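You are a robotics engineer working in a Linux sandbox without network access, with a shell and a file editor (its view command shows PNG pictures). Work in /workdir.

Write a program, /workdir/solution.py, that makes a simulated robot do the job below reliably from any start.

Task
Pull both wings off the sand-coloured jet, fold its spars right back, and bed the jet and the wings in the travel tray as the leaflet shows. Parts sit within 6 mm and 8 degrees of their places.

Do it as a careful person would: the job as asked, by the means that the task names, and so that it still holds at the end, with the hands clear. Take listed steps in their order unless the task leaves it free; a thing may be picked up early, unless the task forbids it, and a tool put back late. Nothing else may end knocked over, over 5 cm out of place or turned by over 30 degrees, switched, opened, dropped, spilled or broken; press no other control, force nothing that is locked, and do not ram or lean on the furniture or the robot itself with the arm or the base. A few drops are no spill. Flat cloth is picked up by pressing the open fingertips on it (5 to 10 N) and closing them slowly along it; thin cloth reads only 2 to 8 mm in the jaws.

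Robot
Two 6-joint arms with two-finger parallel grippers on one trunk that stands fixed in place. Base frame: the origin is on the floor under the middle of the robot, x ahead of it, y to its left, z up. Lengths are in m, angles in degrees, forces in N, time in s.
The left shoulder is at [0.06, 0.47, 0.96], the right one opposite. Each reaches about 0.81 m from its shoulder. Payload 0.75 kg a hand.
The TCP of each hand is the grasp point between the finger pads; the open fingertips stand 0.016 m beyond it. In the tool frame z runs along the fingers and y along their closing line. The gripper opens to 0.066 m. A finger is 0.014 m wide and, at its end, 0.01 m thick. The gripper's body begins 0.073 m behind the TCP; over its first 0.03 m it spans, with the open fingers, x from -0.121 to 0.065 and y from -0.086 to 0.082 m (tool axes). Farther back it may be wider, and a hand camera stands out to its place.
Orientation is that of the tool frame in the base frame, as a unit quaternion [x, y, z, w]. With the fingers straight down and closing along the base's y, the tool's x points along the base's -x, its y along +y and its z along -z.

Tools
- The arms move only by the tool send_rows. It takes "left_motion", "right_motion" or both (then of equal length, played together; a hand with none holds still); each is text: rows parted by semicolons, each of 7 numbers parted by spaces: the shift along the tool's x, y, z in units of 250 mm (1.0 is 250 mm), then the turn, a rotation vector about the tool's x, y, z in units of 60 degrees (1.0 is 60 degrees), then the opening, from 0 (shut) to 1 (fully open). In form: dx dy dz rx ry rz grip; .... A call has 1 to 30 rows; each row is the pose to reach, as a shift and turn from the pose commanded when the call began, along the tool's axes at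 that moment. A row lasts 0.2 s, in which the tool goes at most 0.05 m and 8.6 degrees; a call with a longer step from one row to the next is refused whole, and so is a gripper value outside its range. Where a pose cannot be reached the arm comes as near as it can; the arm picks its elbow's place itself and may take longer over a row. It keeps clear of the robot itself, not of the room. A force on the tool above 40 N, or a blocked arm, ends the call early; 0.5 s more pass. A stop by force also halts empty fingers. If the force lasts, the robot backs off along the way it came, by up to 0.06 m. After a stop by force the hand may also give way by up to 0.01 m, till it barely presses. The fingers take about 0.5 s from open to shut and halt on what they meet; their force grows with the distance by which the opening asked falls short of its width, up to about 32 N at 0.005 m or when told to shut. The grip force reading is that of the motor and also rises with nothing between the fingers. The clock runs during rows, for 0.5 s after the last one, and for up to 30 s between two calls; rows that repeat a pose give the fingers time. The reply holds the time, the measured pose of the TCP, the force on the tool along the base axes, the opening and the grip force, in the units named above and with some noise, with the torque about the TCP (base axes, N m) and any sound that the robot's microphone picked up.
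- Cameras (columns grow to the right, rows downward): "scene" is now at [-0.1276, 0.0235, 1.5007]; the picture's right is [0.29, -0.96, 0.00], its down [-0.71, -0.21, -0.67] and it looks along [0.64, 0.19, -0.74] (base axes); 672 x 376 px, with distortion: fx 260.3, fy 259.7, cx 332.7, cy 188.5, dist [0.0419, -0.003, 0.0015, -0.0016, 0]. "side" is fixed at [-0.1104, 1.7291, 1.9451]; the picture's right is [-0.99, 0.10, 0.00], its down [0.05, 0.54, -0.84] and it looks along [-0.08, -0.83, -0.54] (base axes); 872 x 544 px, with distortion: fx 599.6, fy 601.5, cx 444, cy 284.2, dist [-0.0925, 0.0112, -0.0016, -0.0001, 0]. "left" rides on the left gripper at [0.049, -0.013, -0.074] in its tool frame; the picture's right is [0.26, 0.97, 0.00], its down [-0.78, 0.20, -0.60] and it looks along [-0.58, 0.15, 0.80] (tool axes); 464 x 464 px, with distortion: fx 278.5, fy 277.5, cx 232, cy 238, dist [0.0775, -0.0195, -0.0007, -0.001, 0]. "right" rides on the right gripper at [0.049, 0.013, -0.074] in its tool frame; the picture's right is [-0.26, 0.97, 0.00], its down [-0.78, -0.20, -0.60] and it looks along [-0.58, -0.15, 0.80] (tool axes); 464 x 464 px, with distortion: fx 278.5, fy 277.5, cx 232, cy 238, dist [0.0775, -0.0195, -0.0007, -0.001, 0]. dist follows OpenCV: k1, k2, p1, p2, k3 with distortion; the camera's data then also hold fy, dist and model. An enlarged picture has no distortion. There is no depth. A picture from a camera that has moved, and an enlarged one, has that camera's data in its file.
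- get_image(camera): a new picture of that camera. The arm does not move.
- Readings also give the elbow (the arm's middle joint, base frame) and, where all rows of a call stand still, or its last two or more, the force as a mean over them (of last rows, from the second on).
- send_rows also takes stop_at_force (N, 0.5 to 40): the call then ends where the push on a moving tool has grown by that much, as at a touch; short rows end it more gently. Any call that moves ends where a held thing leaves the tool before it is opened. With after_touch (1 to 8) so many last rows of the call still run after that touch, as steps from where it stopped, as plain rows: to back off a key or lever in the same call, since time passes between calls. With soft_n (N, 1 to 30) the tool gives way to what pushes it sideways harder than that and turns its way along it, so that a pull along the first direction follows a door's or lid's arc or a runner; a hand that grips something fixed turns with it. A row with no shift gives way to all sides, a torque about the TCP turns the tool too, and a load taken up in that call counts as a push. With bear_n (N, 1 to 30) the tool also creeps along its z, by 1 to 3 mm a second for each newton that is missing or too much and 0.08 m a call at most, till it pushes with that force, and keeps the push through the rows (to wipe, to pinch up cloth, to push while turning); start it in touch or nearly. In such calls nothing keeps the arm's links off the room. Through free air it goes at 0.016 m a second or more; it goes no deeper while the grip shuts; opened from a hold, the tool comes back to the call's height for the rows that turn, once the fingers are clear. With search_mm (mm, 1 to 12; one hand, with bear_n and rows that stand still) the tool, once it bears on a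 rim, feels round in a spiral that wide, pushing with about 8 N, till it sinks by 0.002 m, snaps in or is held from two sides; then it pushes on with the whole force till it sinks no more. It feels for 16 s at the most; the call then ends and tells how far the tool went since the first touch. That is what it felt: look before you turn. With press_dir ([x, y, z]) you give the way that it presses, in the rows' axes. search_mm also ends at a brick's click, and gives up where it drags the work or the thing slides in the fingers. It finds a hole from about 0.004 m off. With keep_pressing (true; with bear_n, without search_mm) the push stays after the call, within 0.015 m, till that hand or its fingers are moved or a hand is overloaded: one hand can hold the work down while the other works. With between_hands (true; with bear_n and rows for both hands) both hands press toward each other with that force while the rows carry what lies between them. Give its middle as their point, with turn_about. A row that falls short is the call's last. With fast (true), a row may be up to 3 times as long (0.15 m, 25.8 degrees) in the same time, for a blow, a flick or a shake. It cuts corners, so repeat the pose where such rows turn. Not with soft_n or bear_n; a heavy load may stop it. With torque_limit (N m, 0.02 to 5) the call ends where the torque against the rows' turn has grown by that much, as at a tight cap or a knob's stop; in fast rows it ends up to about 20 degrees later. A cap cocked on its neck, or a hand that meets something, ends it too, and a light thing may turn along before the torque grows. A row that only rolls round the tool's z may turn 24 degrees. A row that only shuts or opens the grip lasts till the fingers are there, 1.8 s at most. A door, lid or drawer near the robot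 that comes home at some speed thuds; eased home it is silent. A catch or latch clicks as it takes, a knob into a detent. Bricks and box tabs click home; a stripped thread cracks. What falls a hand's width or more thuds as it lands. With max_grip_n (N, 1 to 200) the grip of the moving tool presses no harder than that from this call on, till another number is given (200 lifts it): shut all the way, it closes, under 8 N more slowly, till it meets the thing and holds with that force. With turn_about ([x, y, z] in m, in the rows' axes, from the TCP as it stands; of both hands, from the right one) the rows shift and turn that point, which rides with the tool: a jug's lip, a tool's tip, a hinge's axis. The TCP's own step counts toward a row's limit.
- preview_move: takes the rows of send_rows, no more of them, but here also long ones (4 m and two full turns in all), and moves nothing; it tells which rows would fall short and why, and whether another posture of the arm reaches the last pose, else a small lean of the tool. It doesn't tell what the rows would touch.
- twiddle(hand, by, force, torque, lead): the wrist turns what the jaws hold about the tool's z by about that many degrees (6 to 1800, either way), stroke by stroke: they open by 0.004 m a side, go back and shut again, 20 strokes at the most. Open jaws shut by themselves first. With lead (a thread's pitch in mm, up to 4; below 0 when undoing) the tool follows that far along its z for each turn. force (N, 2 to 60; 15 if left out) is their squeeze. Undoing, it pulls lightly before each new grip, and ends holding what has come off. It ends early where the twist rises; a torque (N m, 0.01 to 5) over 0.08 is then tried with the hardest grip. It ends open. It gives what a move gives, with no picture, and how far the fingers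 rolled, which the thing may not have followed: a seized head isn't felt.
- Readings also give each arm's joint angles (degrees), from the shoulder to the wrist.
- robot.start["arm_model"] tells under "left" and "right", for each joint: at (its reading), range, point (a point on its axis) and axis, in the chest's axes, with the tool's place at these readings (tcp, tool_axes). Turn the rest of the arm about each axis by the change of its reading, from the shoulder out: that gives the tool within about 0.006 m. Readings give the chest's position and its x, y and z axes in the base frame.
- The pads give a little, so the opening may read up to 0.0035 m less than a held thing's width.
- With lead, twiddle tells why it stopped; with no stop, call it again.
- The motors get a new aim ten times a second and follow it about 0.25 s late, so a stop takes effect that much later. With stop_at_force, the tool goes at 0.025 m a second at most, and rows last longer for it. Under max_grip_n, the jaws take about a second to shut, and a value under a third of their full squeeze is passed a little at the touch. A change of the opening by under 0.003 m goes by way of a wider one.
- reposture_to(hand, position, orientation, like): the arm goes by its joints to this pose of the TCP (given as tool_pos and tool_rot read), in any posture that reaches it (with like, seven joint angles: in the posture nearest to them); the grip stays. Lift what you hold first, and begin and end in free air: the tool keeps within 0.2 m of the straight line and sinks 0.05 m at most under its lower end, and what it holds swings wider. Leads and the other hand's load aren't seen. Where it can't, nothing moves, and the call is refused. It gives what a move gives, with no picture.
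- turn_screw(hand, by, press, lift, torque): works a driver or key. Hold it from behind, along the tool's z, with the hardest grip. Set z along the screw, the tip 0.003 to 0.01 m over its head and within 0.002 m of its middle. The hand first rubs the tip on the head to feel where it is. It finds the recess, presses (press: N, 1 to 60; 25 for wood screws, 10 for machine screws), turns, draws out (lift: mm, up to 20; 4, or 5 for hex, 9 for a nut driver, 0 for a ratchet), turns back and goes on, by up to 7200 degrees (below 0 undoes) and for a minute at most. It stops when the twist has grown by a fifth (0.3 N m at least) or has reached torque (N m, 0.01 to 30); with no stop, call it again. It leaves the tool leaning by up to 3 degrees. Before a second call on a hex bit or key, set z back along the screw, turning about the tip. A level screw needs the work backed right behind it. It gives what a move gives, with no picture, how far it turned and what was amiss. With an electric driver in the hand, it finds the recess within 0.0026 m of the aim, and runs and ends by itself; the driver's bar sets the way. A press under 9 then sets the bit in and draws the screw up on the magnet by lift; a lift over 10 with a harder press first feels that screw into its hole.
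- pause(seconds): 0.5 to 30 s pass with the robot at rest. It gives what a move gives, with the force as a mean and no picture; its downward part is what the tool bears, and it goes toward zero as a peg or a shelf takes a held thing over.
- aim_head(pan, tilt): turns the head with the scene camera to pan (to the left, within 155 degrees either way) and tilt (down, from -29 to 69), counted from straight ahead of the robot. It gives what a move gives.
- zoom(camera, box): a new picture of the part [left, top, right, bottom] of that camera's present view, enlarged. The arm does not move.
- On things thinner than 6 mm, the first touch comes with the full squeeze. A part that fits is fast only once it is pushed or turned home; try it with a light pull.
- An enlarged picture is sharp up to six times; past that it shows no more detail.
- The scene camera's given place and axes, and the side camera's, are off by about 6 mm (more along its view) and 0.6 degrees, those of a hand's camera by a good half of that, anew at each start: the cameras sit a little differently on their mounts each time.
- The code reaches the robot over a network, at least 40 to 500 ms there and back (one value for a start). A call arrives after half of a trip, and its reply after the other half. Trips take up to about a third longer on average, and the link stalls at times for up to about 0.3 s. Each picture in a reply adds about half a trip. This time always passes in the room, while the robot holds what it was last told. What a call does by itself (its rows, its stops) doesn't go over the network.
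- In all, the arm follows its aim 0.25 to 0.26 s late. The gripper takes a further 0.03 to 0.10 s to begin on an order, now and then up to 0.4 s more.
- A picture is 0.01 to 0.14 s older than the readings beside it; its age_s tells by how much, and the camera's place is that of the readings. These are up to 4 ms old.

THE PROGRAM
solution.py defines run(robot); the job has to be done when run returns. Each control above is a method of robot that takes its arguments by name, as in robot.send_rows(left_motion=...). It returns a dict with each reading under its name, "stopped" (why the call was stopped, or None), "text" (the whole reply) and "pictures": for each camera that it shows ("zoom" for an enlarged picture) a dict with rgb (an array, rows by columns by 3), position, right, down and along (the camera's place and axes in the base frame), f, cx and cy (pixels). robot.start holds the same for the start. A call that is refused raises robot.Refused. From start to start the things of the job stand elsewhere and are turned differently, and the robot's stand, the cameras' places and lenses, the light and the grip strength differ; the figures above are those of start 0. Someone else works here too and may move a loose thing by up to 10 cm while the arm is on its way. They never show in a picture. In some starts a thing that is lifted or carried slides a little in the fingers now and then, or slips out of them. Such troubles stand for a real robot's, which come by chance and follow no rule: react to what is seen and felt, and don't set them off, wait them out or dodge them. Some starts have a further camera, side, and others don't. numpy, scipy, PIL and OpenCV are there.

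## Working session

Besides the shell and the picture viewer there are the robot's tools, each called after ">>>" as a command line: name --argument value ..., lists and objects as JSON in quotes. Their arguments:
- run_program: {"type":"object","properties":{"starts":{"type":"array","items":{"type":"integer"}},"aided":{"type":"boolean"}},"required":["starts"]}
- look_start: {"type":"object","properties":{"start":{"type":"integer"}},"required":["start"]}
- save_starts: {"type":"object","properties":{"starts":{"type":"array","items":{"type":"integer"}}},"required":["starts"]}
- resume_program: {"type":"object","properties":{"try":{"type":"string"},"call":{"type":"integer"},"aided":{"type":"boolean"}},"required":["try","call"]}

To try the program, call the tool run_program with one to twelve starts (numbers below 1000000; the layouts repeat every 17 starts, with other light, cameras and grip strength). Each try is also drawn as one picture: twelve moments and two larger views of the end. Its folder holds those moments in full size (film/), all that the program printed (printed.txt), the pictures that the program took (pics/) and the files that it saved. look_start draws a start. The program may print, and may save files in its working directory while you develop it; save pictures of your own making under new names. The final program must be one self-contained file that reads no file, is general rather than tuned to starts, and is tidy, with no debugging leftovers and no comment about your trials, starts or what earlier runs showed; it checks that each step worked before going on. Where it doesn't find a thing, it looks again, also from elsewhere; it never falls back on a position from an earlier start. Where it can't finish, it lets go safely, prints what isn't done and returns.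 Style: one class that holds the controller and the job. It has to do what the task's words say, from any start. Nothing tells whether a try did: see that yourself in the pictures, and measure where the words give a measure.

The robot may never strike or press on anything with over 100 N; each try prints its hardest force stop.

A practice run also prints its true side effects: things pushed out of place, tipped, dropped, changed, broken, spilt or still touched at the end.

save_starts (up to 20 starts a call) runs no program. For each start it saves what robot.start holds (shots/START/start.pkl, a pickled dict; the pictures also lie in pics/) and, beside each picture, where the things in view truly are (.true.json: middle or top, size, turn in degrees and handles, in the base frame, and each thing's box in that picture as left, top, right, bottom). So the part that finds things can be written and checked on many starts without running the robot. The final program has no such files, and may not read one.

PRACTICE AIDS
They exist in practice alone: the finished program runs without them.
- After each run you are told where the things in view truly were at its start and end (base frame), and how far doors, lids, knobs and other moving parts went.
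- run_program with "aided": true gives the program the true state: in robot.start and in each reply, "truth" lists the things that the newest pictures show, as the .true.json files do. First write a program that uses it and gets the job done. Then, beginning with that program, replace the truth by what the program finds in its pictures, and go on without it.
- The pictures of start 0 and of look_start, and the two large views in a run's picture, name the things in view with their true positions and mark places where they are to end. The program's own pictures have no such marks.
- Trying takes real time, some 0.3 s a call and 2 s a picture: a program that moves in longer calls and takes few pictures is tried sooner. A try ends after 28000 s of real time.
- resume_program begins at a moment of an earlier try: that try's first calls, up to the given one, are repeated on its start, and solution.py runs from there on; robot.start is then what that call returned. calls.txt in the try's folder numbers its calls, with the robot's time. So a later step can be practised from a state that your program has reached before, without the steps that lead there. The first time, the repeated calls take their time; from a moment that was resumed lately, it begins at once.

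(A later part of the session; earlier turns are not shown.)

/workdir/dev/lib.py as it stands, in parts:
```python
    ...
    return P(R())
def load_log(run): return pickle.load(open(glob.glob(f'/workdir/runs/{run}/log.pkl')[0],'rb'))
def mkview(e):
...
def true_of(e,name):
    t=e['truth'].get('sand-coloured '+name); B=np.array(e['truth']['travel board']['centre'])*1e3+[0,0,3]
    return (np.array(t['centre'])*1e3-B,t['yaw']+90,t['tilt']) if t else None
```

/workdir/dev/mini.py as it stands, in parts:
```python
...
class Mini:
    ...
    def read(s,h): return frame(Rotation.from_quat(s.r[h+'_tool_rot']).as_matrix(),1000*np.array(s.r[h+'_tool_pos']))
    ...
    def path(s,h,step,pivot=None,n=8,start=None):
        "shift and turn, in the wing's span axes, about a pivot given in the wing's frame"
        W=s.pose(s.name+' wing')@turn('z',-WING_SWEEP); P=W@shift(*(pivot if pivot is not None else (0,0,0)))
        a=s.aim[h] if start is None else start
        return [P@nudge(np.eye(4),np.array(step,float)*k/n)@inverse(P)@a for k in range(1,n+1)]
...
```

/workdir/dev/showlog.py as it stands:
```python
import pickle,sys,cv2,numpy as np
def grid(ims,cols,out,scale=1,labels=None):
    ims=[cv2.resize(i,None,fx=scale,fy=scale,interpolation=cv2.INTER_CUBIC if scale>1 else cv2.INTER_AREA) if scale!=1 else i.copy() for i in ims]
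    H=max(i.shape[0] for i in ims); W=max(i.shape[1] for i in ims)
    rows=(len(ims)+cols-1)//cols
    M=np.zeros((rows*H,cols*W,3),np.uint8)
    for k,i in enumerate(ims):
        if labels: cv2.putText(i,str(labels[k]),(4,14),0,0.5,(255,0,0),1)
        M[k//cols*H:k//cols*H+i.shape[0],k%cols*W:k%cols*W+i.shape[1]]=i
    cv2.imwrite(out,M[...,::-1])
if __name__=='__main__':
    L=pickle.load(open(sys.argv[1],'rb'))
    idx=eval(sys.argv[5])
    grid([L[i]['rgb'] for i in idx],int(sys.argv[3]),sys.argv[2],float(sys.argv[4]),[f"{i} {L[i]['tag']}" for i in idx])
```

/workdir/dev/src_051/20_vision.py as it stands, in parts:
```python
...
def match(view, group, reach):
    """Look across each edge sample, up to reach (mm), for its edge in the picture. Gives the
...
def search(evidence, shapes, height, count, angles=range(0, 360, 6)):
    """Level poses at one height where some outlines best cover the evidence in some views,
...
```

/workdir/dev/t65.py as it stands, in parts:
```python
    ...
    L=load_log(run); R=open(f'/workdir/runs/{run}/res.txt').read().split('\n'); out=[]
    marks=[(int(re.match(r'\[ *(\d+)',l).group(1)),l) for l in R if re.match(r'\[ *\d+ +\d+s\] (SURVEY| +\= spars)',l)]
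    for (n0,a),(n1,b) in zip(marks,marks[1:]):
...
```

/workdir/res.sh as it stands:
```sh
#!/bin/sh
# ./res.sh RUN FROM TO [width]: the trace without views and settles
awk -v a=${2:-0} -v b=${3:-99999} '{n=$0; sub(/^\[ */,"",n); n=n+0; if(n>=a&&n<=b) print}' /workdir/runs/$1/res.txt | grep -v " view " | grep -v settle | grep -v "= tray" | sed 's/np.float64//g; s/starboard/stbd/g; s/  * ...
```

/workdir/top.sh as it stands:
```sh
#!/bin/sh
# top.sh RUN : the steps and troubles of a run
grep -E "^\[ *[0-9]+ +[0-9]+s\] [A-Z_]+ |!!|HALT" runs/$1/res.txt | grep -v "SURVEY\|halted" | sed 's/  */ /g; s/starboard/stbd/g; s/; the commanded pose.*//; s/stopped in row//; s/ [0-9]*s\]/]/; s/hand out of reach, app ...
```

>>> run_program --starts '[115,48,120,121,122,124,126,128,129,130,134,136]' --aided true

```text
start 115: the program ran to its end; ended at 1671 s after 767 calls; force stops 0; side effects: none; picture: runs/051_start115/film.png
truly, at the start (base frame, m): sand-coloured jet middle [0.575, 0.211, 0.796], turned -153.0 degrees; sand-coloured port wing middle [0.345, 0.119, 0.753], turned -90.0 degrees; sand-coloured starboard wing middle [0.592, 0.118, 0.762], turned -80.0 degrees; travel tray middle [0.435, -0.265, 0.763], turned -90.0 degrees; port stub spar middle [0.495, 0.262, 0.796], turned to -0.0 degrees (shut 48.0, open 0.0); travel board middle [0.455, -0.05, 0.747], turned -90.0 degrees; starboard stub spar middle [0.568, 0.116, 0.796], turned to -0.0 degrees (shut 48.0, open 0.0); travel leaflet middle [0.77, -0.229, 0.873], turned -89.0 degrees
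truly, at the end (base frame, m): sand-coloured jet middle [0.44, -0.263, 0.806], turned -90.0 degrees; sand-coloured port wing middle [0.371, -0.131, 0.772], turned -180.0 degrees; sand-coloured starboard wing middle [0.508, -0.131, 0.772], turned 2.0 degrees; port stub spar middle [0.372, -0.329, 0.803], turned to 47.9 degrees (shut 48.0, open 0.0); starboard stub spar middle [0.509, -0.329, 0.803], turned to 48.0 degrees (shut 48.0, open 0.0); travel tray middle [0.439, -0.264, 0.763], turned -90.0 degrees
truly, parts that move: port stub spar turns from 48 (shut) to 0 (open) degrees: -0 at the start, -0 to 48 on the way, 47.9 at the end; starboard stub spar turns from 48 (shut) to 0 (open) degrees: -0 at the start, -0 to 48 on the way, 48 at the end
A step failed: the left arm halted: stopped in row 11 (left hand): the held thing left the tool; the commanded pose is now the measured one.
Done: the spars are folded, and the jet and both wings are in the tray.
calls 767 wall 1718 cpu 198

start 48: the program ran to its end; ended at 2591 s after 828 calls; force stops 0; side effects: none; picture: runs/051_start48/film.png
truly, at the start (base frame, m): sand-coloured jet middle [0.613, 0.272, 0.8], turned -123.0 degrees; sand-coloured port wing middle [0.393, 0.156, 0.753], turned -111.0 degrees; sand-coloured starboard wing middle [0.656, 0.159, 0.77], turned -97.0 degrees; port stub spar middle [0.518, 0.277, 0.797], turned to 0.0 degrees (shut 48.0, open 0.0); travel board middle [0.505, 0.0, 0.747], turned -90.0 degrees; travel tray middle [0.485, -0.215, 0.763], turned -90.0 degrees; starboard stub spar middle [0.654, 0.187, 0.797], turned to 0.0 degrees (shut 48.0, open 0.0)
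truly, at the end (base frame, m): sand-coloured jet middle [0.487, -0.213, 0.806], turned -90.0 degrees; sand-coloured port wing middle [0.416, -0.082, 0.772], turned 180.0 degrees; sand-coloured starboard wing middle [0.556, -0.082, 0.772], turned 0.0 degrees; port stub spar middle [0.418, -0.278, 0.803], turned to 48.0 degrees (shut 48.0, open 0.0); starboard stub spar middle [0.556, -0.278, 0.803], turned to 47.7 degrees (shut 48.0, open 0.0); travel tray middle [0.485, -0.215, 0.763], turned -90.0 degrees
truly, parts that move: port stub spar turns from 48 (shut) to 0 (open) degrees: 0 at the start, 0 to 48 on the way, 48 at the end; starboard stub spar turns from 48 (shut) to 0 (open) degrees: 0 at the start, 0 to 48 on the way, 47.7 at the end
A step failed: the jet is not where it should be.
A step failed: the jet is not where it should be.
Done: the spars are folded, and the jet and both wings are in the tray.
calls 828 wall 2314 cpu 181

start 120: the program ran to its end; ended at 795 s after 343 calls; force stops 0; side effects: none; picture: runs/051_start120/film.png
truly, at the start (base frame, m): sand-coloured jet middle [0.497, 0.241, 0.8], turned -35.0 degrees; sand-coloured port wing middle [0.345, 0.119, 0.753], turned -90.0 degrees; sand-coloured starboard wing middle [0.581, 0.118, 0.792], turned -88.0 degrees; travel board middle [0.455, -0.05, 0.747], turned -90.0 degrees; travel tray middle [0.435, -0.265, 0.763], turned -90.0 degrees; port stub spar middle [0.49, 0.146, 0.797], turned to 0.0 degrees (shut 48.0, open 0.0)
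truly, at the end (base frame, m): sand-coloured jet middle [0.435, -0.263, 0.806], turned -90.0 degrees; sand-coloured port wing middle [0.367, -0.132, 0.772], turned 179.0 degrees; sand-coloured starboard wing middle [0.507, -0.132, 0.772], turned 0.0 degrees; port stub spar middle [0.366, -0.328, 0.803], turned to 47.7 degrees (shut 48.0, open 0.0); starboard stub spar middle [0.504, -0.329, 0.803], turned to 47.9 degrees (shut 48.0, open 0.0); travel tray middle [0.435, -0.265, 0.763], turned -90.0 degrees
truly, parts that move: port stub spar turns from 48 (shut) to 0 (open) degrees: 0 at the start, 0 to 48 on the way, 47.7 at the end; starboard stub spar turns from 48 (shut) to 0 (open) degrees: 0 at the start, 0 to 48 on the way, 47.9 at the end
Done: the spars are folded, and the jet and both wings are in the tray.
calls 343 wall 847 cpu 73

start 121: the program ran to its end; ended at 672 s after 298 calls; force stops 0; side effects: none; picture: runs/051_start121/film.png
truly, at the start (base frame, m): sand-coloured jet middle [0.543, 0.236, 0.8], turned -80.0 degrees; sand-coloured port wing middle [0.445, 0.161, 0.753], turned -96.0 degrees; sand-coloured starboard wing middle [0.685, 0.169, 0.753], turned -89.0 degrees; travel tray middle [0.535, -0.215, 0.763], turned -90.0 degrees; port stub spar middle [0.471, 0.175, 0.797], turned to 0.0 degrees (shut 48.0, open 0.0); travel board middle [0.555, 0.0, 0.747], turned -90.0 degrees
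truly, at the end (base frame, m): sand-coloured jet middle [0.536, -0.214, 0.806], turned -90.0 degrees; sand-coloured port wing middle [0.465, -0.084, 0.772], turned -180.0 degrees; sand-coloured starboard wing middle [0.606, -0.083, 0.772], turned 0.0 degrees; port stub spar middle [0.467, -0.278, 0.803], turned to 47.8 degrees (shut 48.0, open 0.0)
truly, parts that move: port stub spar turns from 48 (shut) to 0 (open) degrees: 0 at the start, 0 to 48 on the way, 47.8 at the end; starboard stub spar turns from 48 (shut) to 0 (open) degrees: 0 at the start, 0 to 48 on the way, 48 at the end
Done: the spars are folded, and the jet and both wings are in the tray.
calls 298 wall 734 cpu 49

start 122: the program ran to its end; ended at 804 s after 368 calls; force stops 0; side effects: none; picture: runs/051_start122/film.png
truly, at the start (base frame, m): sand-coloured jet middle [0.452, 0.217, 0.8], turned -98.0 degrees; sand-coloured port wing middle [0.347, 0.067, 0.808], turned -90.0 degrees; sand-coloured starboard wing middle [0.581, 0.068, 0.753], turned -87.0 degrees; port stub spar middle [0.364, 0.181, 0.797], turned to 0.0 degrees (shut 48.0, open 0.0); starboard stub spar middle [0.526, 0.158, 0.797], turned to 0.0 degrees (shut 48.0, open 0.0); travel board middle [0.455, -0.1, 0.747], turned -90.0 degrees; travel tray middle [0.435, -0.315, 0.763], turned -90.0 degrees
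truly, at the end (base frame, m): sand-coloured jet middle [0.435, -0.313, 0.806], turned -90.0 degrees; sand-coloured port wing middle [0.366, -0.183, 0.772], turned 180.0 degrees; sand-coloured starboard wing middle [0.506, -0.182, 0.772], turned 0.0 degrees; port stub spar middle [0.366, -0.378, 0.803], turned to 48.0 degrees (shut 48.0, open 0.0); starboard stub spar middle [0.504, -0.378, 0.803], turned to 47.8 degrees (shut 48.0, open 0.0); travel tray middle [0.435, -0.315, 0.763], turned -90.0 degrees
truly, parts that move: port stub spar turns from 48 (shut) to 0 (open) degrees: 0 at the start, 0 to 48 on the way, 48 at the end; starboard stub spar turns from 48 (shut) to 0 (open) degrees: 0 at the start, 0 to 48 on the way, 47.8 at the end
A step failed: the port wing sits tight.
A step failed: the left arm halted: stopped in row 9 (left hand): the held thing left the tool; the commanded pose is now the measured one.
Done: the spars are folded, and the jet and both wings are in the tray.
calls 368 wall 921 cpu 71

start 124: the program ran to its end; ended at 785 s after 341 calls; force stops 0; side effects: none; picture: runs/051_start124/film.png
truly, at the start (base frame, m): sand-coloured jet middle [0.489, 0.297, 0.8], turned -24.0 degrees; sand-coloured port wing middle [0.395, 0.169, 0.753], turned -90.0 degrees; sand-coloured starboard wing middle [0.705, 0.155, 0.749], turned -90.0 degrees; port stub spar middle [0.501, 0.203, 0.797], turned to 0.0 degrees (shut 48.0, open 0.0); starboard stub spar middle [0.566, 0.352, 0.797], turned to 0.0 degrees (shut 48.0, open 0.0); travel board middle [0.505, 0.0, 0.747], turned -90.0 degrees; travel tray middle [0.485, -0.215, 0.763], turned -90.0 degrees
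truly, at the end (base frame, m): sand-coloured jet middle [0.486, -0.213, 0.806], turned -90.0 degrees; sand-coloured port wing middle [0.417, -0.084, 0.772], turned 180.0 degrees; sand-coloured starboard wing middle [0.556, -0.084, 0.772], turned 0.0 degrees; port stub spar middle [0.417, -0.278, 0.803], turned to 47.7 degrees (shut 48.0, open 0.0); starboard stub spar middle [0.555, -0.279, 0.803], turned to 47.7 degrees (shut 48.0, open 0.0); travel tray middle [0.485, -0.215, 0.763], turned -90.0 degrees
truly, parts that move: port stub spar turns from 48 (shut) to 0 (open) degrees: 0 at the start, 0 to 47.7 on the way, 47.7 at the end; starboard stub spar turns from 48 (shut) to 0 (open) degrees: 0 at the start, 0 to 48 on the way, 47.7 at the end
Done: the spars are folded, and the jet and both wings are in the tray.
calls 341 wall 842 cpu 67

start 126: the program ran to its end; ended at 678 s after 318 calls; force stops 0; side effects: none; picture: runs/051_start126/film.png
truly, at the start (base frame, m): sand-coloured jet middle [0.51, 0.254, 0.8], turned -105.0 degrees; sand-coloured port wing middle [0.392, 0.173, 0.807], turned -92.0 degrees; sand-coloured starboard wing middle [0.638, 0.17, 0.798], turned -97.0 degrees; travel board middle [0.505, 0.0, 0.747], turned -90.0 degrees; travel tray middle [0.485, -0.215, 0.763], turned -90.0 degrees; port stub spar middle [0.419, 0.229, 0.797], turned to 0.0 degrees (shut 48.0, open 0.0); starboard stub spar middle [0.576, 0.186, 0.797], turned to 1.5 degrees (shut 48.0, open 0.0)
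truly, at the end (base frame, m): sand-coloured jet middle [0.486, -0.213, 0.806], turned -90.0 degrees; sand-coloured port wing middle [0.416, -0.083, 0.772], turned 180.0 degrees; sand-coloured starboard wing middle [0.556, -0.084, 0.772], turned -1.0 degrees; port stub spar middle [0.417, -0.278, 0.803], turned to 47.9 degrees (shut 48.0, open 0.0); starboard stub spar middle [0.555, -0.278, 0.803], turned to 47.9 degrees (shut 48.0, open 0.0); travel tray middle [0.485, -0.215, 0.763], turned -90.0 degrees
truly, parts that move: port stub spar turns from 48 (shut) to 0 (open) degrees: 0 at the start, 0 to 48 on the way, 47.9 at the end; starboard stub spar turns from 48 (shut) to 0 (open) degrees: 1.5 at the start, 1.2 to 48 on the way, 47.9 at the end
Done: the spars are folded, and the jet and both wings are in the tray.
calls 318 wall 774 cpu 57

start 128: the program ran to its end; ended at 1021 s after 433 calls; force stops 0; side effects: none; picture: runs/051_start128/film.png
truly, at the start (base frame, m): sand-coloured jet middle [0.574, 0.248, 0.8], turned -86.0 degrees; sand-coloured port wing middle [0.445, 0.118, 0.753], turned -84.0 degrees; sand-coloured starboard wing middle [0.717, 0.137, 0.753], turned -132.0 degrees; travel board middle [0.555, -0.05, 0.747], turned -90.0 degrees; port stub spar middle [0.496, 0.194, 0.797], turned to 0.0 degrees (shut 48.0, open 0.0)
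truly, at the end (base frame, m): sand-coloured jet middle [0.537, -0.265, 0.806], turned -90.0 degrees; sand-coloured port wing middle [0.468, -0.132, 0.772], turned 180.0 degrees; sand-coloured starboard wing middle [0.608, -0.132, 0.772], turned 0.0 degrees; port stub spar middle [0.468, -0.33, 0.803], turned to 48.0 degrees (shut 48.0, open 0.0); starboard stub spar middle [0.606, -0.33, 0.803], turned to 47.9 degrees (shut 48.0, open 0.0); travel tray middle [0.536, -0.265, 0.763], turned -90.0 degrees
truly, parts that move: port stub spar turns from 48 (shut) to 0 (open) degrees: 0 at the start, 0 to 48 on the way, 48 at the end; starboard stub spar turns from 48 (shut) to 0 (open) degrees: 0 at the start, 0 to 48 on the way, 47.9 at the end
A step failed: the left arm halted: stopped in row 13 (left hand): the held thing left the tool; the commanded pose is now the measured one.
Done: the spars are folded, and the jet and both wings are in the tray.
calls 433 wall 1032 cpu 86

start 129: the program ran to its end; ended at 638 s after 346 calls; force stops 0; side effects: none; picture: runs/051_start129/film.png
truly, at the start (base frame, m): sand-coloured jet middle [0.515, 0.175, 0.8], turned -90.0 degrees; sand-coloured port wing middle [0.395, 0.119, 0.797], turned -90.0 degrees; sand-coloured starboard wing middle [0.635, 0.119, 0.797], turned -90.0 degrees; travel tray middle [0.485, -0.265, 0.763], turned -90.0 degrees; travel board middle [0.505, -0.05, 0.747], turned -90.0 degrees; port stub spar middle [0.434, 0.127, 0.797], turned to 0.0 degrees (shut 48.0, open 0.0)
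truly, at the end (base frame, m): sand-coloured jet middle [0.487, -0.264, 0.806], turned -90.0 degrees; sand-coloured port wing middle [0.417, -0.133, 0.772], turned -180.0 degrees; sand-coloured starboard wing middle [0.555, -0.133, 0.772], turned 0.0 degrees; port stub spar middle [0.419, -0.329, 0.803], turned to 48.0 degrees (shut 48.0, open 0.0); starboard stub spar middle [0.556, -0.329, 0.803], turned to 48.0 degrees (shut 48.0, open 0.0); travel tray middle [0.485, -0.265, 0.763], turned -90.0 degrees
truly, parts that move: port stub spar turns from 48 (shut) to 0 (open) degrees: 0 at the start, 0 to 48 on the way, 48 at the end; starboard stub spar turns from 48 (shut) to 0 (open) degrees: 1.1 at the start, 1.1 to 48 on the way, 48 at the end
Done: the spars are folded, and the jet and both wings are in the tray.
calls 346 wall 743 cpu 54

start 130: the program ran to its end; ended at 1428 s after 589 calls; force stops 0; side effects: none; picture: runs/051_start130/film.png
truly, at the start (base frame, m): sand-coloured jet middle [0.467, 0.215, 0.8], turned -56.0 degrees; sand-coloured port wing middle [0.395, 0.118, 0.753], turned -89.0 degrees; sand-coloured starboard wing middle [0.635, 0.119, 0.794], turned -90.0 degrees; port stub spar middle [0.426, 0.13, 0.797], turned to 0.0 degrees (shut 48.0, open 0.0); starboard stub spar middle [0.562, 0.22, 0.797], turned to 0.0 degrees (shut 48.0, open 0.0); travel board middle [0.505, -0.05, 0.747], turned -90.0 degrees; travel tray middle [0.485, -0.265, 0.763], turned -90.0 degrees
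truly, at the end (base frame, m): sand-coloured jet middle [0.488, -0.265, 0.806], turned -90.0 degrees; sand-coloured port wing middle [0.418, -0.135, 0.772], turned 179.0 degrees; sand-coloured starboard wing middle [0.557, -0.134, 0.772], turned -1.0 degrees; port stub spar middle [0.419, -0.331, 0.803], turned to 48.0 degrees (shut 48.0, open 0.0); starboard stub spar middle [0.557, -0.331, 0.803], turned to 47.6 degrees (shut 48.0, open 0.0); travel tray middle [0.486, -0.266, 0.763], turned -90.0 degrees
truly, parts that move: port stub spar turns from 48 (shut) to 0 (open) degrees: 0 at the start, 0 to 48 on the way, 48 at the end; starboard stub spar turns from 48 (shut) to 0 (open) degrees: 0 at the start, 0 to 48 on the way, 47.6 at the end
A step failed: the starboard wing sits tight.
A step failed: the starboard wing is not where it should be.
A step failed: the fingers missed the starboard wing.
A step failed: the fingers missed the starboard wing.
Done: the spars are folded, and the jet and both wings are in the tray.
calls 589 wall 1458 cpu 144

start 134: the program ran to its end; ended at 1077 s after 374 calls; force stops 0; side effects: show jet on the floor; show starboard wing on the floor; show jet is still touched; picture: runs/051_start134/film.png
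truly, at the start (base frame, m): sand-coloured jet middle [0.55, 0.168, 0.8], turned -111.0 degrees; sand-coloured port wing middle [0.408, 0.043, 0.8], turned -73.0 degrees; sand-coloured starboard wing middle [0.655, 0.07, 0.796], turned -82.0 degrees; travel board middle [0.505, -0.1, 0.747], turned -90.0 degrees; port stub spar middle [0.457, 0.152, 0.797], turned to 0.0 degrees (shut 48.0, open 0.0); travel tray middle [0.485, -0.315, 0.763], turned -90.0 degrees
truly, at the end (base frame, m): sand-coloured jet middle [0.15, 0.125, 0.103], turned -57.0 degrees; sand-coloured port wing middle [0.379, 0.067, 0.753], turned -69.0 degrees; sand-coloured starboard wing middle [0.393, 0.118, 0.003], turned 28.0 degrees; travel tray middle [0.485, -0.315, 0.763], turned -90.0 degrees
truly, parts that move: port stub spar turns from 48 (shut) to 0 (open) degrees: 0 at the start, 0 to 1.5 on the way, 1.5 at the end; starboard stub spar turns from 48 (shut) to 0 (open) degrees: 3.3 at the start, 0 to 25 on the way, 25 at the end
A step failed: the port wing sits tight.
A step failed: the left arm halted: stopped in row 8 (left hand): the held thing left the tool; the commanded pose is now the measured one.
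A step failed: the left arm halted: out of reach.
A step failed: the left arm halted: stopped in row 1 (left hand): the held thing left the tool; the commanded pose is now the measured one.
Not done: the jet was not found.
calls 374 wall 1150 cpu 119

start 136: the program ran to its end; ended at 2059 s after 743 calls; force stops 0; side effects: none; picture: runs/051_start136/film.png
truly, at the start (base frame, m): sand-coloured jet middle [0.551, 0.23, 0.8], turned -102.0 degrees; sand-coloured port wing middle [0.394, 0.167, 0.753], turned -97.0 degrees; sand-coloured starboard wing middle [0.635, 0.169, 0.794], turned -90.0 degrees; port stub spar middle [0.462, 0.199, 0.797], turned to 0.0 degrees (shut 48.0, open 0.0); starboard stub spar middle [0.621, 0.166, 0.797], turned to 0.0 degrees (shut 48.0, open 0.0); travel board middle [0.505, 0.0, 0.747], turned -90.0 degrees; travel tray middle [0.485, -0.215, 0.763], turned -90.0 degrees
truly, at the end (base frame, m): sand-coloured jet middle [0.485, -0.215, 0.806], turned -90.0 degrees; sand-coloured port wing middle [0.417, -0.085, 0.772], turned 180.0 degrees; sand-coloured starboard wing middle [0.557, -0.085, 0.772], turned 1.0 degrees; port stub spar middle [0.416, -0.28, 0.803], turned to 47.7 degrees (shut 48.0, open 0.0); starboard stub spar middle [0.554, -0.28, 0.803], turned to 48.0 degrees (shut 48.0, open 0.0); travel tray middle [0.486, -0.215, 0.763], turned -90.0 degrees
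truly, parts that move: port stub spar turns from 48 (shut) to 0 (open) degrees: 0 at the start, 0 to 48 on the way, 47.7 at the end; starboard stub spar turns from 48 (shut) to 0 (open) degrees: 0 at the start, 0 to 48 on the way, 48 at the end
A step failed: the starboard wing sits tight.
A step failed: the right arm halted: stopped in row 7 (right hand): the held thing left the tool; the commanded pose is now the measured one.
Done: the spars are folded, and the jet and both wings are in the tray.
calls 743 wall 2020 cpu 181
```

```bash
cd /workdir; ./top.sh 051_start134 120; ./res.sh 051_start134 0 400 165 | grep -v "= spars\|SURVEY\|RECOVER" | sed 's/step\[[^]]*\]//; s/ [0-9]*s\]/]/' | cut -c1-130 | awk 'NR>3' | head -90
```

```text
[ 52] TAKE_OFF port wing [ 72] !! Trouble the port wing sits tight [ 96] WORK_LOOSE port wing [132] HALT left [' 8 (left hand): the held thing left the tool [158] PRY stbd wing [158] !! NoWay the hands cannot both get at the jet [158] BRING_JET_BETWEEN stbd wing [200] PRY stbd wing [217] HALT left ['left OOR: row 4 (row 4: the arm would meet the other arm; short by 0.005 m and 0.0 degrees)'] [ 1.5 -0 [236] PRY stbd wing [282] TAKE_OFF stbd wing [295] HALT left [' 1 (left hand): the held thing left the tool 
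[52] = jet [45.2 268.9 -0.5] h-20.7 t0.3 | err [-0. 0.9 -0.5] dh0.3 tt0
[52] = stbd wing [150.2 170.3 47.1] h7.5 t11.9 | err [0.2 0.3 1.1] dh-0.5 tt12 level0 sc0.76 w5.45
[52] = port wing [-97.1 143.3 49.9] h16.8 t2.7 | err [-0.1 0.3 -0.1] dh-0.2 tt3 level0 sc0.83 w3.97
[52] TAKE_OFF port wing
[52] plan port wing right (-1, 5, -30, -1) -> [-127.1 143.3 51.5] h17 t3 0.6s
[55] PICK right port wing (-1, 5, -30, -1)
[58] follow 0.84 n107  port wing [-97.4 143.3 50.1] h16.8 t2.7 | err [-0.4 0.3 0.1] dh-0.2 tt3
[60] follow 0.79 n102  port wing [-97.4 143.3 50.2] h16.8 t2.5 | err [-0.4 0.3 0.2] dh-0.2 tt3
[67] jaws 0.0 -> 37.7 gf 18.7 tool [-106.9 128.6 52.6] F[0.3 0.3 0.1]
[68] follow 0.75 n84  port wing [-98. 144.6 49.9] h16.2 t1.8 | err [-1. 0.6 -0.1] dh0.2 tt2
[71] jet came along 1.00 jet [21.2 262.2 -0. ] h-22.4 t0.2 | err [-0.8 0. -0. ] dh0.6 tt0
[72] !! Trouble the port wing sits tight
[73] RELEASE right
[74] jaws 44.7 -> 44.4 gf 0.0 tool [-109.8 129.6 53.4] F[-1. -3.1 1. ]
[96] = jet [44. 265.7 -0.5] h-20.8 t0.3 | err [-0.3 0.6 -0.5] dh0.2 tt0
[96] = stbd wing [148.6 166.4 47.1] h7.3 t12.0 | err [0.6 0.4 1.1] dh0.3 tt12 level0 sc0.75 w5.46
[96] = port wing [-100.8 145. 49. ] h16.4 t1.7 | err [-0.8 -0. -0. ] dh-0.6 tt2 level0 sc0.79 w3.80
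[96] WORK_LOOSE port wing
[96] plan port wing left (-1, 36, -42, 1) -> [-120.7 161.7 50.4] h16 t2 2.6s
[96] HOLD_JET right (0, 1, 45, 1) port wing
[99] PICK right jet (0, 1, 45, 1)
[102] follow 0.96 n114  jet [42.8 265.7 -0.2] h-20.6 t0.1 | err [-1.1 0.7 -0.2] dh0.4 tt0
[104] follow 0.95 n96  jet [42.5 266. -0.1] h-20.5 t0.3 | err [-1.2 0.8 -0.1] dh0.5 tt0
[111] jaws 0.0 -> 2.0 gf 33.0 tool [19.3 120.7 57.1] F[-0.3 0. 0.1]
[113] follow 0.90 n298  jet [42.8 268.6 7.6] h-20.8 t7.2 | err [-0.4 0.7 0.2] dh0.2 tt7
[113] PICK left port wing (-1, 36, -42, 1)
[115] follow 0.78 n87  port wing [-103.3 150.9 27.4] h15.0 t8.7 | err [0.7 1.9 0.4] dh-1.0 tt9
[117] follow 0.76 n78  port wing [-106.4 153.1 26.8] h13.2 t7.9 | err [2.6 1.1 0.8] dh-0.8 tt9
[121] jaws 0.0 -> 29.6 gf 19.3 tool [-148.1 124.3 21.1] F[-1.1 3.1 0. ]
[122] follow 0.68 n62  port wing [-107.6 154.2 27.5] h13.0 t7.4 | err [1.4 1.2 1.5] dh-0.0 tt9
[127] follow 0.92 n298  jet [40.3 268.8 7. ] h-20.2 t7.3 | err [-1. -0.1 0.6] dh-0.2 tt7
[128] follow 0.67 n70  port wing [-129.2 171.2 27.2] h12.8 t10.1 | err [0.8 0.2 1.2] dh-0.2 tt10
[128] RELEASE right 60
[129] jaws 22.0 -> 21.8 gf 0.1 tool [18.5 121.5 57.3] F[3.2 1. -0.8]
[131] LIFT left 25
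 STOPPED 132 send_rows stopped in row 8 (left hand): the held thing left the tool; the commanded pose is now the measured one
[132] HALT left ['stopped in row 8 (left hand): the held thing left the tool; the commanded pose is now the measured one'] [0. -2.
[132] !! Trouble the left arm halted: stopped in row 8 (left hand): the held thing left the tool; the commanded pose is now the me
[132] RELEASE left
[133] jaws 20.1 -> 20.1 gf 0.1 tool [-169.8 143.2 42.7] F[-0.2 1.8 0.9]
[135] RELEASE right
[136] jaws 28.8 -> 29.1 gf 0.0 tool [10.8 81.8 100.2] F[-3. -1.4 -0.2]
[158] = jet [41.4 269.4 -0.5] h-20.3 t0.2 | err [0.2 0.4 -0.5] dh-0.3 tt0
[158] = port wing [-132.1 172.2 2.6] h24.8 t0.1 | err [-0.1 1.2 -0.4] dh-0.2 tt0 level1 sc0.80 w7.31
[158] = stbd wing [146. 168.8 46.7] h5.3 t11.7 | err [0. 0.8 0.7] dh-0.7 tt12 level0 sc0.74 w6.32
[158] PRY stbd wing
[158] !! NoWay the hands cannot both get at the jet
[158] BRING_JET_BETWEEN stbd wing
[158] plan jet left (0, -1, 0, 1) -> [-60. 340. 0.] h-30 t0 0.2s
[158] PICK left jet (0, -1, 0, 1)
[161] follow 0.86 n67  jet [41. 269.3 -0.4] h-20.2 t0.3 | err [-0.3 0.3 -0.4] dh-0.2 tt0
[164] follow 0.86 n47  jet [40.7 268.8 -0.2] h-20.3 t0.4 | err [-0.6 0. -0.2] dh-0.3 tt0
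[173] jaws 0.0 -> 1.9 gf 32.9 tool [-38.5 139.6 63.8] F[0.7 -0.2 -0.6]
[173] SET_JET_DOWN left .
[173] LIFT left 20
[176] follow 0.73 n152  jet [37.6 269.5 17.4] h-19.6 t0.2 | err [-1.5 -0.4 0.4] dh0.4 tt0
[179] follow 0.73 n152  jet [37.6 268.4 21.4] h-20.0 t0.2 | err [-1.4 0.6 0.4] dh0.0 tt0
[182] follow 0.81 n140  jet [-64.5 342.8 17.1] h-29.4 t0.4 | err [-0.8 1. -0.9] dh0.6 tt0
[186] RELEASE left 60
[187] jaws 21.9 -> 22.1 gf 0.1 tool [-161.6 224.9 64. ] F[0.8 -1.7 -0.6]
[200] = jet [-62.4 339.9 -0.5] h-30.0 t0.2 | err [-0.6 0.8 -0.5] dh-0.0 tt0
[200] = stbd wing [23.9 223. 47.2] h-4.2 t11.0 | err [-0.1 1. 1.2] dh-0.2 tt12 level0 sc0.69 w5.08
[200] = port wing [-132.3 171.8 2.5] h24.7 t0.1 | err [-0.3 0.8 -0.5] dh-0.3 tt0 level1 sc0.79 w2.89
[200] PRY stbd wing
[200] HOLD_JET right (0, 1, 45, -1) stbd wing
[203] PICK right jet (0, 1, 45, -1)
[205] follow 0.88 n162  jet [-62.9 339.7 -0.1] h-30.1 t0.3 | err [-1.2 0.6 -0.1] dh-0.1 tt0
[207] follow 0.83 n66  jet [-63.4 339. -0. ] h-30.0 t0.3 | err [-1.7 -0.1 -0. ] dh-0.0 tt0
[210] jaws 0.0 -> 2.1 gf 32.5 tool [-109.4 201.1 60.7] F[-0.6 -0.7 -0.1]
[212] follow 0.93 n288  jet [-62.3 340.4 0.6] h-29.7 t1.3 | err [-1. 0.5 -0.4] dh0.3 tt1
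[214] follow 0.87 n81  stbd wing [23.9 222.9 47.1] h-4.8 t11.0 | err [-0.1 0.9 1.1] dh-0.8 tt11
[215] jaws 0.0 -> 0.0 gf 26.1 tool [37.5 176.7 114.8] F[-3.8 3.3 -1.1]
[217] HALT left ['left hand out of reach, approached as far as the arm can: row 4 (row 4: the arm would meet the other arm; short 
[217] !! Trouble the left arm halted: out of reach
[217] RELEASE left
[218] jaws 20.0 -> 20.0 gf 0.1 tool [60.1 160. 50.6] F[-2.4 1.6 0.9]
[221] RELEASE right
[222] jaws 22.1 -> 21.9 gf 0.0 tool [-109.4 201. 60.7] F[-1.4 0. 0.2]
[236] = jet [-62.2 340.6 -0.6] h-29.5 t0.2 | err [-1.3 0.6 -0.6] dh0.5 tt0
[236] = stbd wing [25.1 223.8 46.7] h-4.8 t10.3 | err [0.1 0.8 0.7] dh-0.8 tt12 level0 sc0.70 w5.17
[236] = port wing [-132.4 171.8 2.5] h24.7 t0.1 | err [-0.4 0.8 -0.5] dh-0.3 tt0 level1 sc0.77 w2.86
[236] PRY stbd wing
[236] HOLD_JET right (0, -1, 45, 1) stbd wing
[239] PICK right jet (0, -1, 45, 1)
[242] follow 0.95 n68  jet [-61.5 340.6 -0.6] h-29.6 t0.2 | err [-0.5 0.5 -0.6] dh0.4 tt0
[244] follow 0.97 n65  jet [-61.3 340.7 -0.5] h-29.6 t0.3 | err [-0.4 0.4 -0.5] dh0.4 tt0
[250] jaws 0.0 -> 1.6 gf 33.0 tool [-157.4 230.6 58. ] F[1. 1.1 -0.4]
[252] follow 0.93 n279  jet [-59.6 344.5 4. ] h-28.8 t5.7 | err [-0.6 0.4 -2.3] dh0.2 tt6
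[255] follow 0.73 n76  stbd wing [25.9 224.8 46.9] h-4.1 t6.2 | err [-0.1 0.8 -0.1] dh-0.1 tt7
[256] jaws 0.0 -> 0.3 gf 25.7 tool [38.3 175. 105.9] F[6.5 -6. -0.7]
```

```bash
cd /workdir; ./res.sh 051_start134 256 330 175 | grep -v "= spars\|SURVEY\|RECOVER" | sed 's/ [0-9]*s\]/]/' | cut -c1-150 | head -30; grep SOUND runs/051_start134/res.txt | cut -c1-150; cat > dev/t70.py <<'EOF'
from lib import *
L=load_log('051_start134')
idx=[i for i,e in enumerate(L) if 250<=e['n']<=300]
print([(i,L[i]['n'],L[i]['tag'][0]) for i in idx])
sc=[i for i in idx if L[i]['tag']=='scene']
grid([L[i]['rgb'] for i in sc[:6]],3,'/workdir/v/a.png')
EOF
cd dev; python3 t70.py
```

```text
[256] jaws 0.0 -> 0.3 gf 25.7 tool [38.3 175. 105.9] F[6.5 -6. -0.7]
[264] RELEASE right 60
[265] jaws 22.0 -> 22.0 gf 0.0 tool [-159.5 230.6 58. ] F[-1.3 -0.8 -0.7]
[282] = jet [-63.4 346.1 -0.7] h-27.8 t0.3 | err [-0.6 1.1 -0.7] dh0.2 tt0
[282] = stbd wing [39.5 275.3 47. ] h50.2 t8.8 | err [-0.5 0.3 1. ] dh0.2 tt7 level0 sc0.78 w5.60
[282] = port wing [-132.5 171.5 2.5] h25.1 t0.1 | err [-0.5 0.5 -0.5] dh0.1 tt0 level1 sc0.81 w2.67
[282] TAKE_OFF stbd wing
[282] plan stbd wing left (1, -8, 10, -1) -> [75.4 304. 47. ] h50 t9 0.4s
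[282] PICK left stbd wing (1, -8, 10, -1)
[284] follow 0.76 n98 step[0.6 0.6 -0.7 -0.6 1.5 -0.3] stbd wing [40.1 275.9 46.3] h49.9 t8.4 | err [0.1 0.9 0.3] dh-0.1 tt7
[286] follow 0.81 n101 step[0.1 0.1 0.4 0. -0.3 -0.2] stbd wing [40.1 275.9 46.7] h49.7 t8.5 | err [0.1 0.9 0.7] dh-0.3 tt7
[293] jaws 0.0 -> 37.2 gf 9.4 tool [37.9 265.1 56.3] F[-1.1 0.9 -0.7]
[294] follow 0.42 n43 step[4.5 1.2 2.8 16.4 19.1 -10.5] stbd wing [44.7 277.1 49.5] h40.5 t17.5 | err [35.7 30.1 9.5] dh0.5 tt4
[295] HALT left ['stopped in row 1 (left hand): the held thing left the tool; the commanded pose is now the measured one'] [1.5 -0.7 0.4]
[295] !! Trouble the left arm halted: stopped in row 1 (left hand): the held thing left the tool; the commanded pose is now the measured one
[295] RELEASE left
[296] jaws 21.1 -> 20.9 gf 0.0 tool [38.1 263.9 55.9] F[1.3 0.1 -0.2]
[323] = none
[323] = port wing [-126.4 167.2 2.7] h20.4 t0.1 | err [-0.4 0.2 -0.3] dh-0.6 tt0 level1 sc0.79 w15.63
[(67, 251, 'r'), (68, 252, 's'), (69, 255, 'l'), (70, 275, 's'), (71, 276, 's'), (72, 279, 'l'), (73, 282, 'l'), (74, 284, 'l'), (75, 286, 'l'), (76, 294, 'l')]
```

View /workdir/v/a.png

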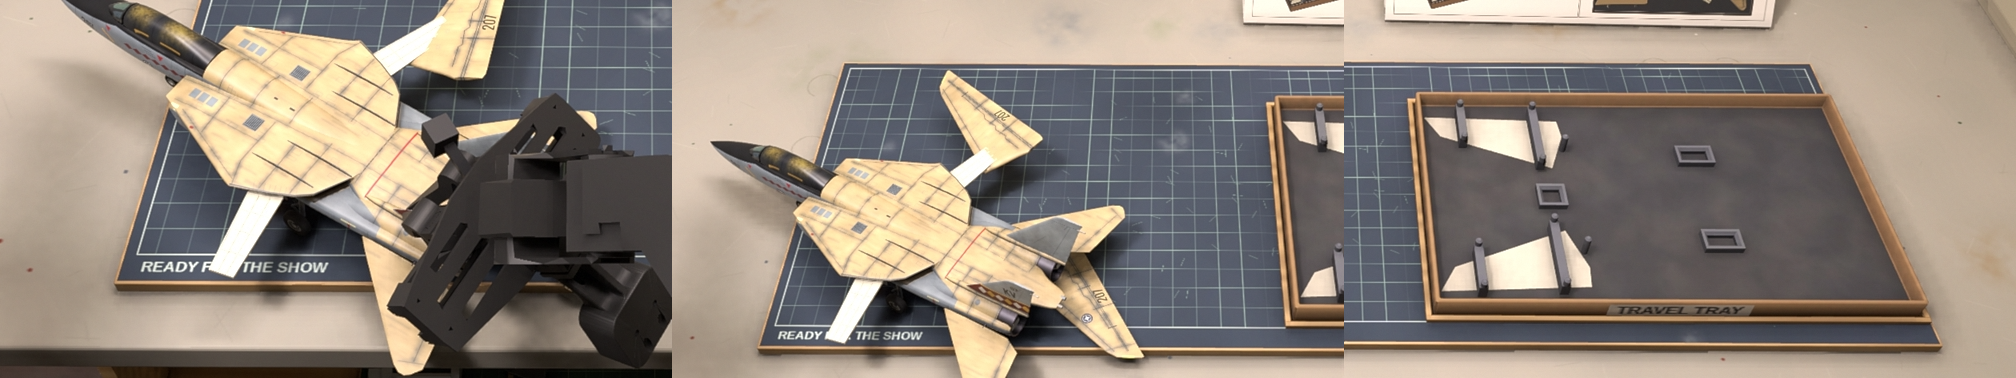

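```bash
cd /workdir; cat > dev/t76.py <<'EOF'
from lib import *
import re,os
for r in sorted(glob.glob('/workdir/runs/0[45]*_start*')):
    if not os.path.exists(r+'/res.txt') or not os.path.exists(r+'/log.pkl'): continue
    T=open(r+'/res.txt').read()
    if 'PRY' not in T: continue
    L=pickle.load(open(r+'/log.pkl','rb')); steps=[(int(m.group(1)),m.group(2),m.group(3)) for m in re.finditer(r'^\[ *(\d+) +\d+s\] ([A-Z_]+) ?(\w*)',T,re.M)]
    def tru(n,name):
        e=[e for e in L if e['n']>=n]; e=e[min(1,len(e)-1)] if e else L[-1]; return true_of(e,name)
    out=[]; on=False
    for (n,s,w),(n2,s2,_) in zip(steps,steps[1:]):
        if s=='PRY': on=True
        if s=='FOLD': break
        if on and n2>n and s!='SURVEY' and s!='RECOVER':
            prev=[e for e in L if e['n']<=n]
            if not prev: continue
            a,b=true_of(prev[-1],'jet'),tru(n2,'jet'); u,v=true_of(prev[-1],'starboard wing'),tru(n2,'starboard wing')
            tr=re.search(r'!! \w+ (.*)',''.join(l+'\n' for l in T.split('\n') if re.match(r'\[ *(\d+)',l) and n<int(re.match(r'\[ *(\d+)',l).group(1))<=n2))
            out.append(f"{s[:9]} J{a[0][:2].round()}d{(b[0]-a[0])[:2].round()} W d{(v[0]-u[0])[:2].round()} z{v[0][2]:.0f} h{(v[1]-b[1]+180)%360-180:.0f}"+(' !'+tr.group(1)[-22:] if tr else ''))
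    print(r[14:].replace('_start','_'),' | '.join(out).replace('.','').replace('  ',' ').replace('[ ','['))
EOF
cd dev; python3 t76.py | sed 's/  */ /g' | cut -c1-600
```

```text
045_32 BRING_JET J[63 263]d[-125 -3] W d[-176 -37] z46 h26 | WORK_LOOS J[-62 260]d[-5 7] W d[-12 -18] z3 h163 !not where it should be
045_34 BRING_JET J[46 230]d[-89 31] W d[-112 9] z45 h11 | WORK_LOOS J[-43 261]d[-29 16] W d[-27 21] z46 h16 !not where it should be | PRY J[-72 277]d[13 9] W d[11 7] z47 h22
047_49 BRING_JET J[43 265]d[-117 84] W d[-122 78] z46 h25 | PRY J[-74 349]d[1 5] W d[9 50] z47 h80 | TAKE_OFF J[-73 354]d[-49 -49] W d[-48 -55] z3 h98 !sed the starboard wing
047_51 BRING_JET J[46 230]d[-86 27] W d[-109 6] z45 h11 | PRY J[-40 257]d[-13 14] W d[-7 27] z47 h21
047_66 BRING_JET J[31 279]d[12 45] W d[20 57] z46 h26 !not where it should be | BRING_JET J[43 324]d[-107 19] W d[-179 -41] z46 h25 | PRY J[-64 343]d[-6 4] W d[22 41] z47 h76 | TAKE_OFF J[-70 347]d[-24 3] W d[-59 -43] z7 h65 !sed the starboard wing
047_68 BRING_JET J[46 230]d[-85 31] W d[-108 10] z45 h11 | PRY J[-39 261]d[0 0] W d[1 3] z45 h13 !m halted: out of reach | WORK_LOOS J[-39 261]d[75 -41] W d[65 -45] z45 h17 !s now the measured one | PRY J[36 220]d[2 1] W d[1 2] z46 h18 !m halted: out of reach | BRING_JET J[38 221]d[-32 22] W d[-29 25] z45 h20 !s now the measured one | TAKE_OFF J[6 243]d[-10 -12] W d[3 -1] z45 h17 !rboard wing sits tight | TAKE_OFF J[-4 231]d[-11 -16] W d[1 -3] z45 h14 !rboard wing sits tight | PRY J[-15 215]d[3 7] W d[-1 12] z46 h23 !m halted: out of reach | BRING_JET J[-13 219]d[-45 63] W d[-68 38] z46 h15 | 
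047_83 WORK_LOOS J[44 266]d[-3 6] W d[-6 2] z46 h23 | BRING_JET J[41 272]d[-105 63] W d[-124 46] z46 h23 | PRY J[-64 335]d[-9 9] W d[9 45] z46 h67 | TAKE_OFF J[-73 344]d[-44 -8] W d[-56 -39] z53 h27 !sed the starboard wing | TAKE_OFF J[-117 336]d[0 35] W d[-32 -26] z3 h25 !sed the starboard wing
047_85 BRING_JET J[46 230]d[-86 26] W d[-111 3] z45 h11 | PRY J[-40 256]d[1 2] W d[2 5] z45 h14 !m halted: out of reach | WORK_LOOS J[-39 258]d[-25 19] W d[-25 23] z46 h19 !ped out of the fingers | TAKE_OFF J[-64 277]d[3 0] W d[0 0] z46 h20 !rboard wing sits tight | TAKE_OFF J[-61 277]d[1 0] W d[2 1] z46 h20 !rboard wing sits tight | PRY J[-60 277]d[2 1] W d[1 1] z45 h19 !m halted: out of reach | WORK_LOOS J[-58 278]d[84 -44] W d[75 -48] z45 h19 !s now the measured one | BRING_JET J[26 234]d[-87 64] W d[-78 72] z46 h23 | TAKE_OFF J[-61 298]d[2 -2] W d[0 -3] z46 h24 !rboard wing sits tight | TA
048_100 BRING_JET J[43 271]d[-122 47] W d[-112 59] z46 h26 | PRY J[-79 318]d[-10 6] W d[-6 49] z46 h74 | TAKE_OFF J[-89 324]d[-30 -27] W d[-29 -65] z3 h66 !sed the starboard wing
048_102 BRING_JET J[46 230]d[-86 31] W d[-108 9] z45 h11 | PRY J[-40 261]d[-10 9] W d[-7 24] z46 h26 | TAKE_OFF J[-50 270]d[17 -21] W d[39 9] z46 h22 !s now the measured one | TAKE_OFF J[-33 249]d[13 -8] W d[40 19] z3 h11 !sed the starboard wing
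048_119 BRING_JET J[46 230]d[-86 30] W d[-109 9] z45 h11 | PRY J[-40 260]d[-9 9] W d[-4 24] z46 h26 | TAKE_OFF J[-49 269]d[1 -19] W d[11 -10] z47 h22 !sed the starboard wing | TAKE_OFF J[-32 283]d[-6 11] W d[-3 10] z6 h17 !not where it should be
048_49 BRING_JET J[46 267]d[-105 73] W d[-124 55] z46 h27 | PRY J[-59 340]d[-1 3] W d[11 45] z47 h80 | TAKE_OFF J[-60 343]d[-24 -16] W d[-40 -26] z3 h95 !sed the starboard wing
051_134 BRING_JET J[41 269]d[-103 70] W d[-122 54] z46 h26 | PRY J[-62 339]d[1 1] W d[1 1] z46 h26 !m halted: out of reach | PRY J[-61 340]d[-2 5] W d[15 52] z46 h78 | TAKE_OFF J[-63 345]d[-292 -120] W d[-152 -57] z-747 h85 !s now the measured one
051_136 BRING_JET J[46 230]d[-86 31] W d[-109 10] z45 h11 | PRY J[-40 261]d[2 3] W d[3 16] z46 h28 | TAKE_OFF J[-38 264]d[-16 -11] W d[-1 2] z46 h23 !rboard wing sits tight | PRY J[-54 253]d[-24 21] W d[-8 45] z3 h57
```

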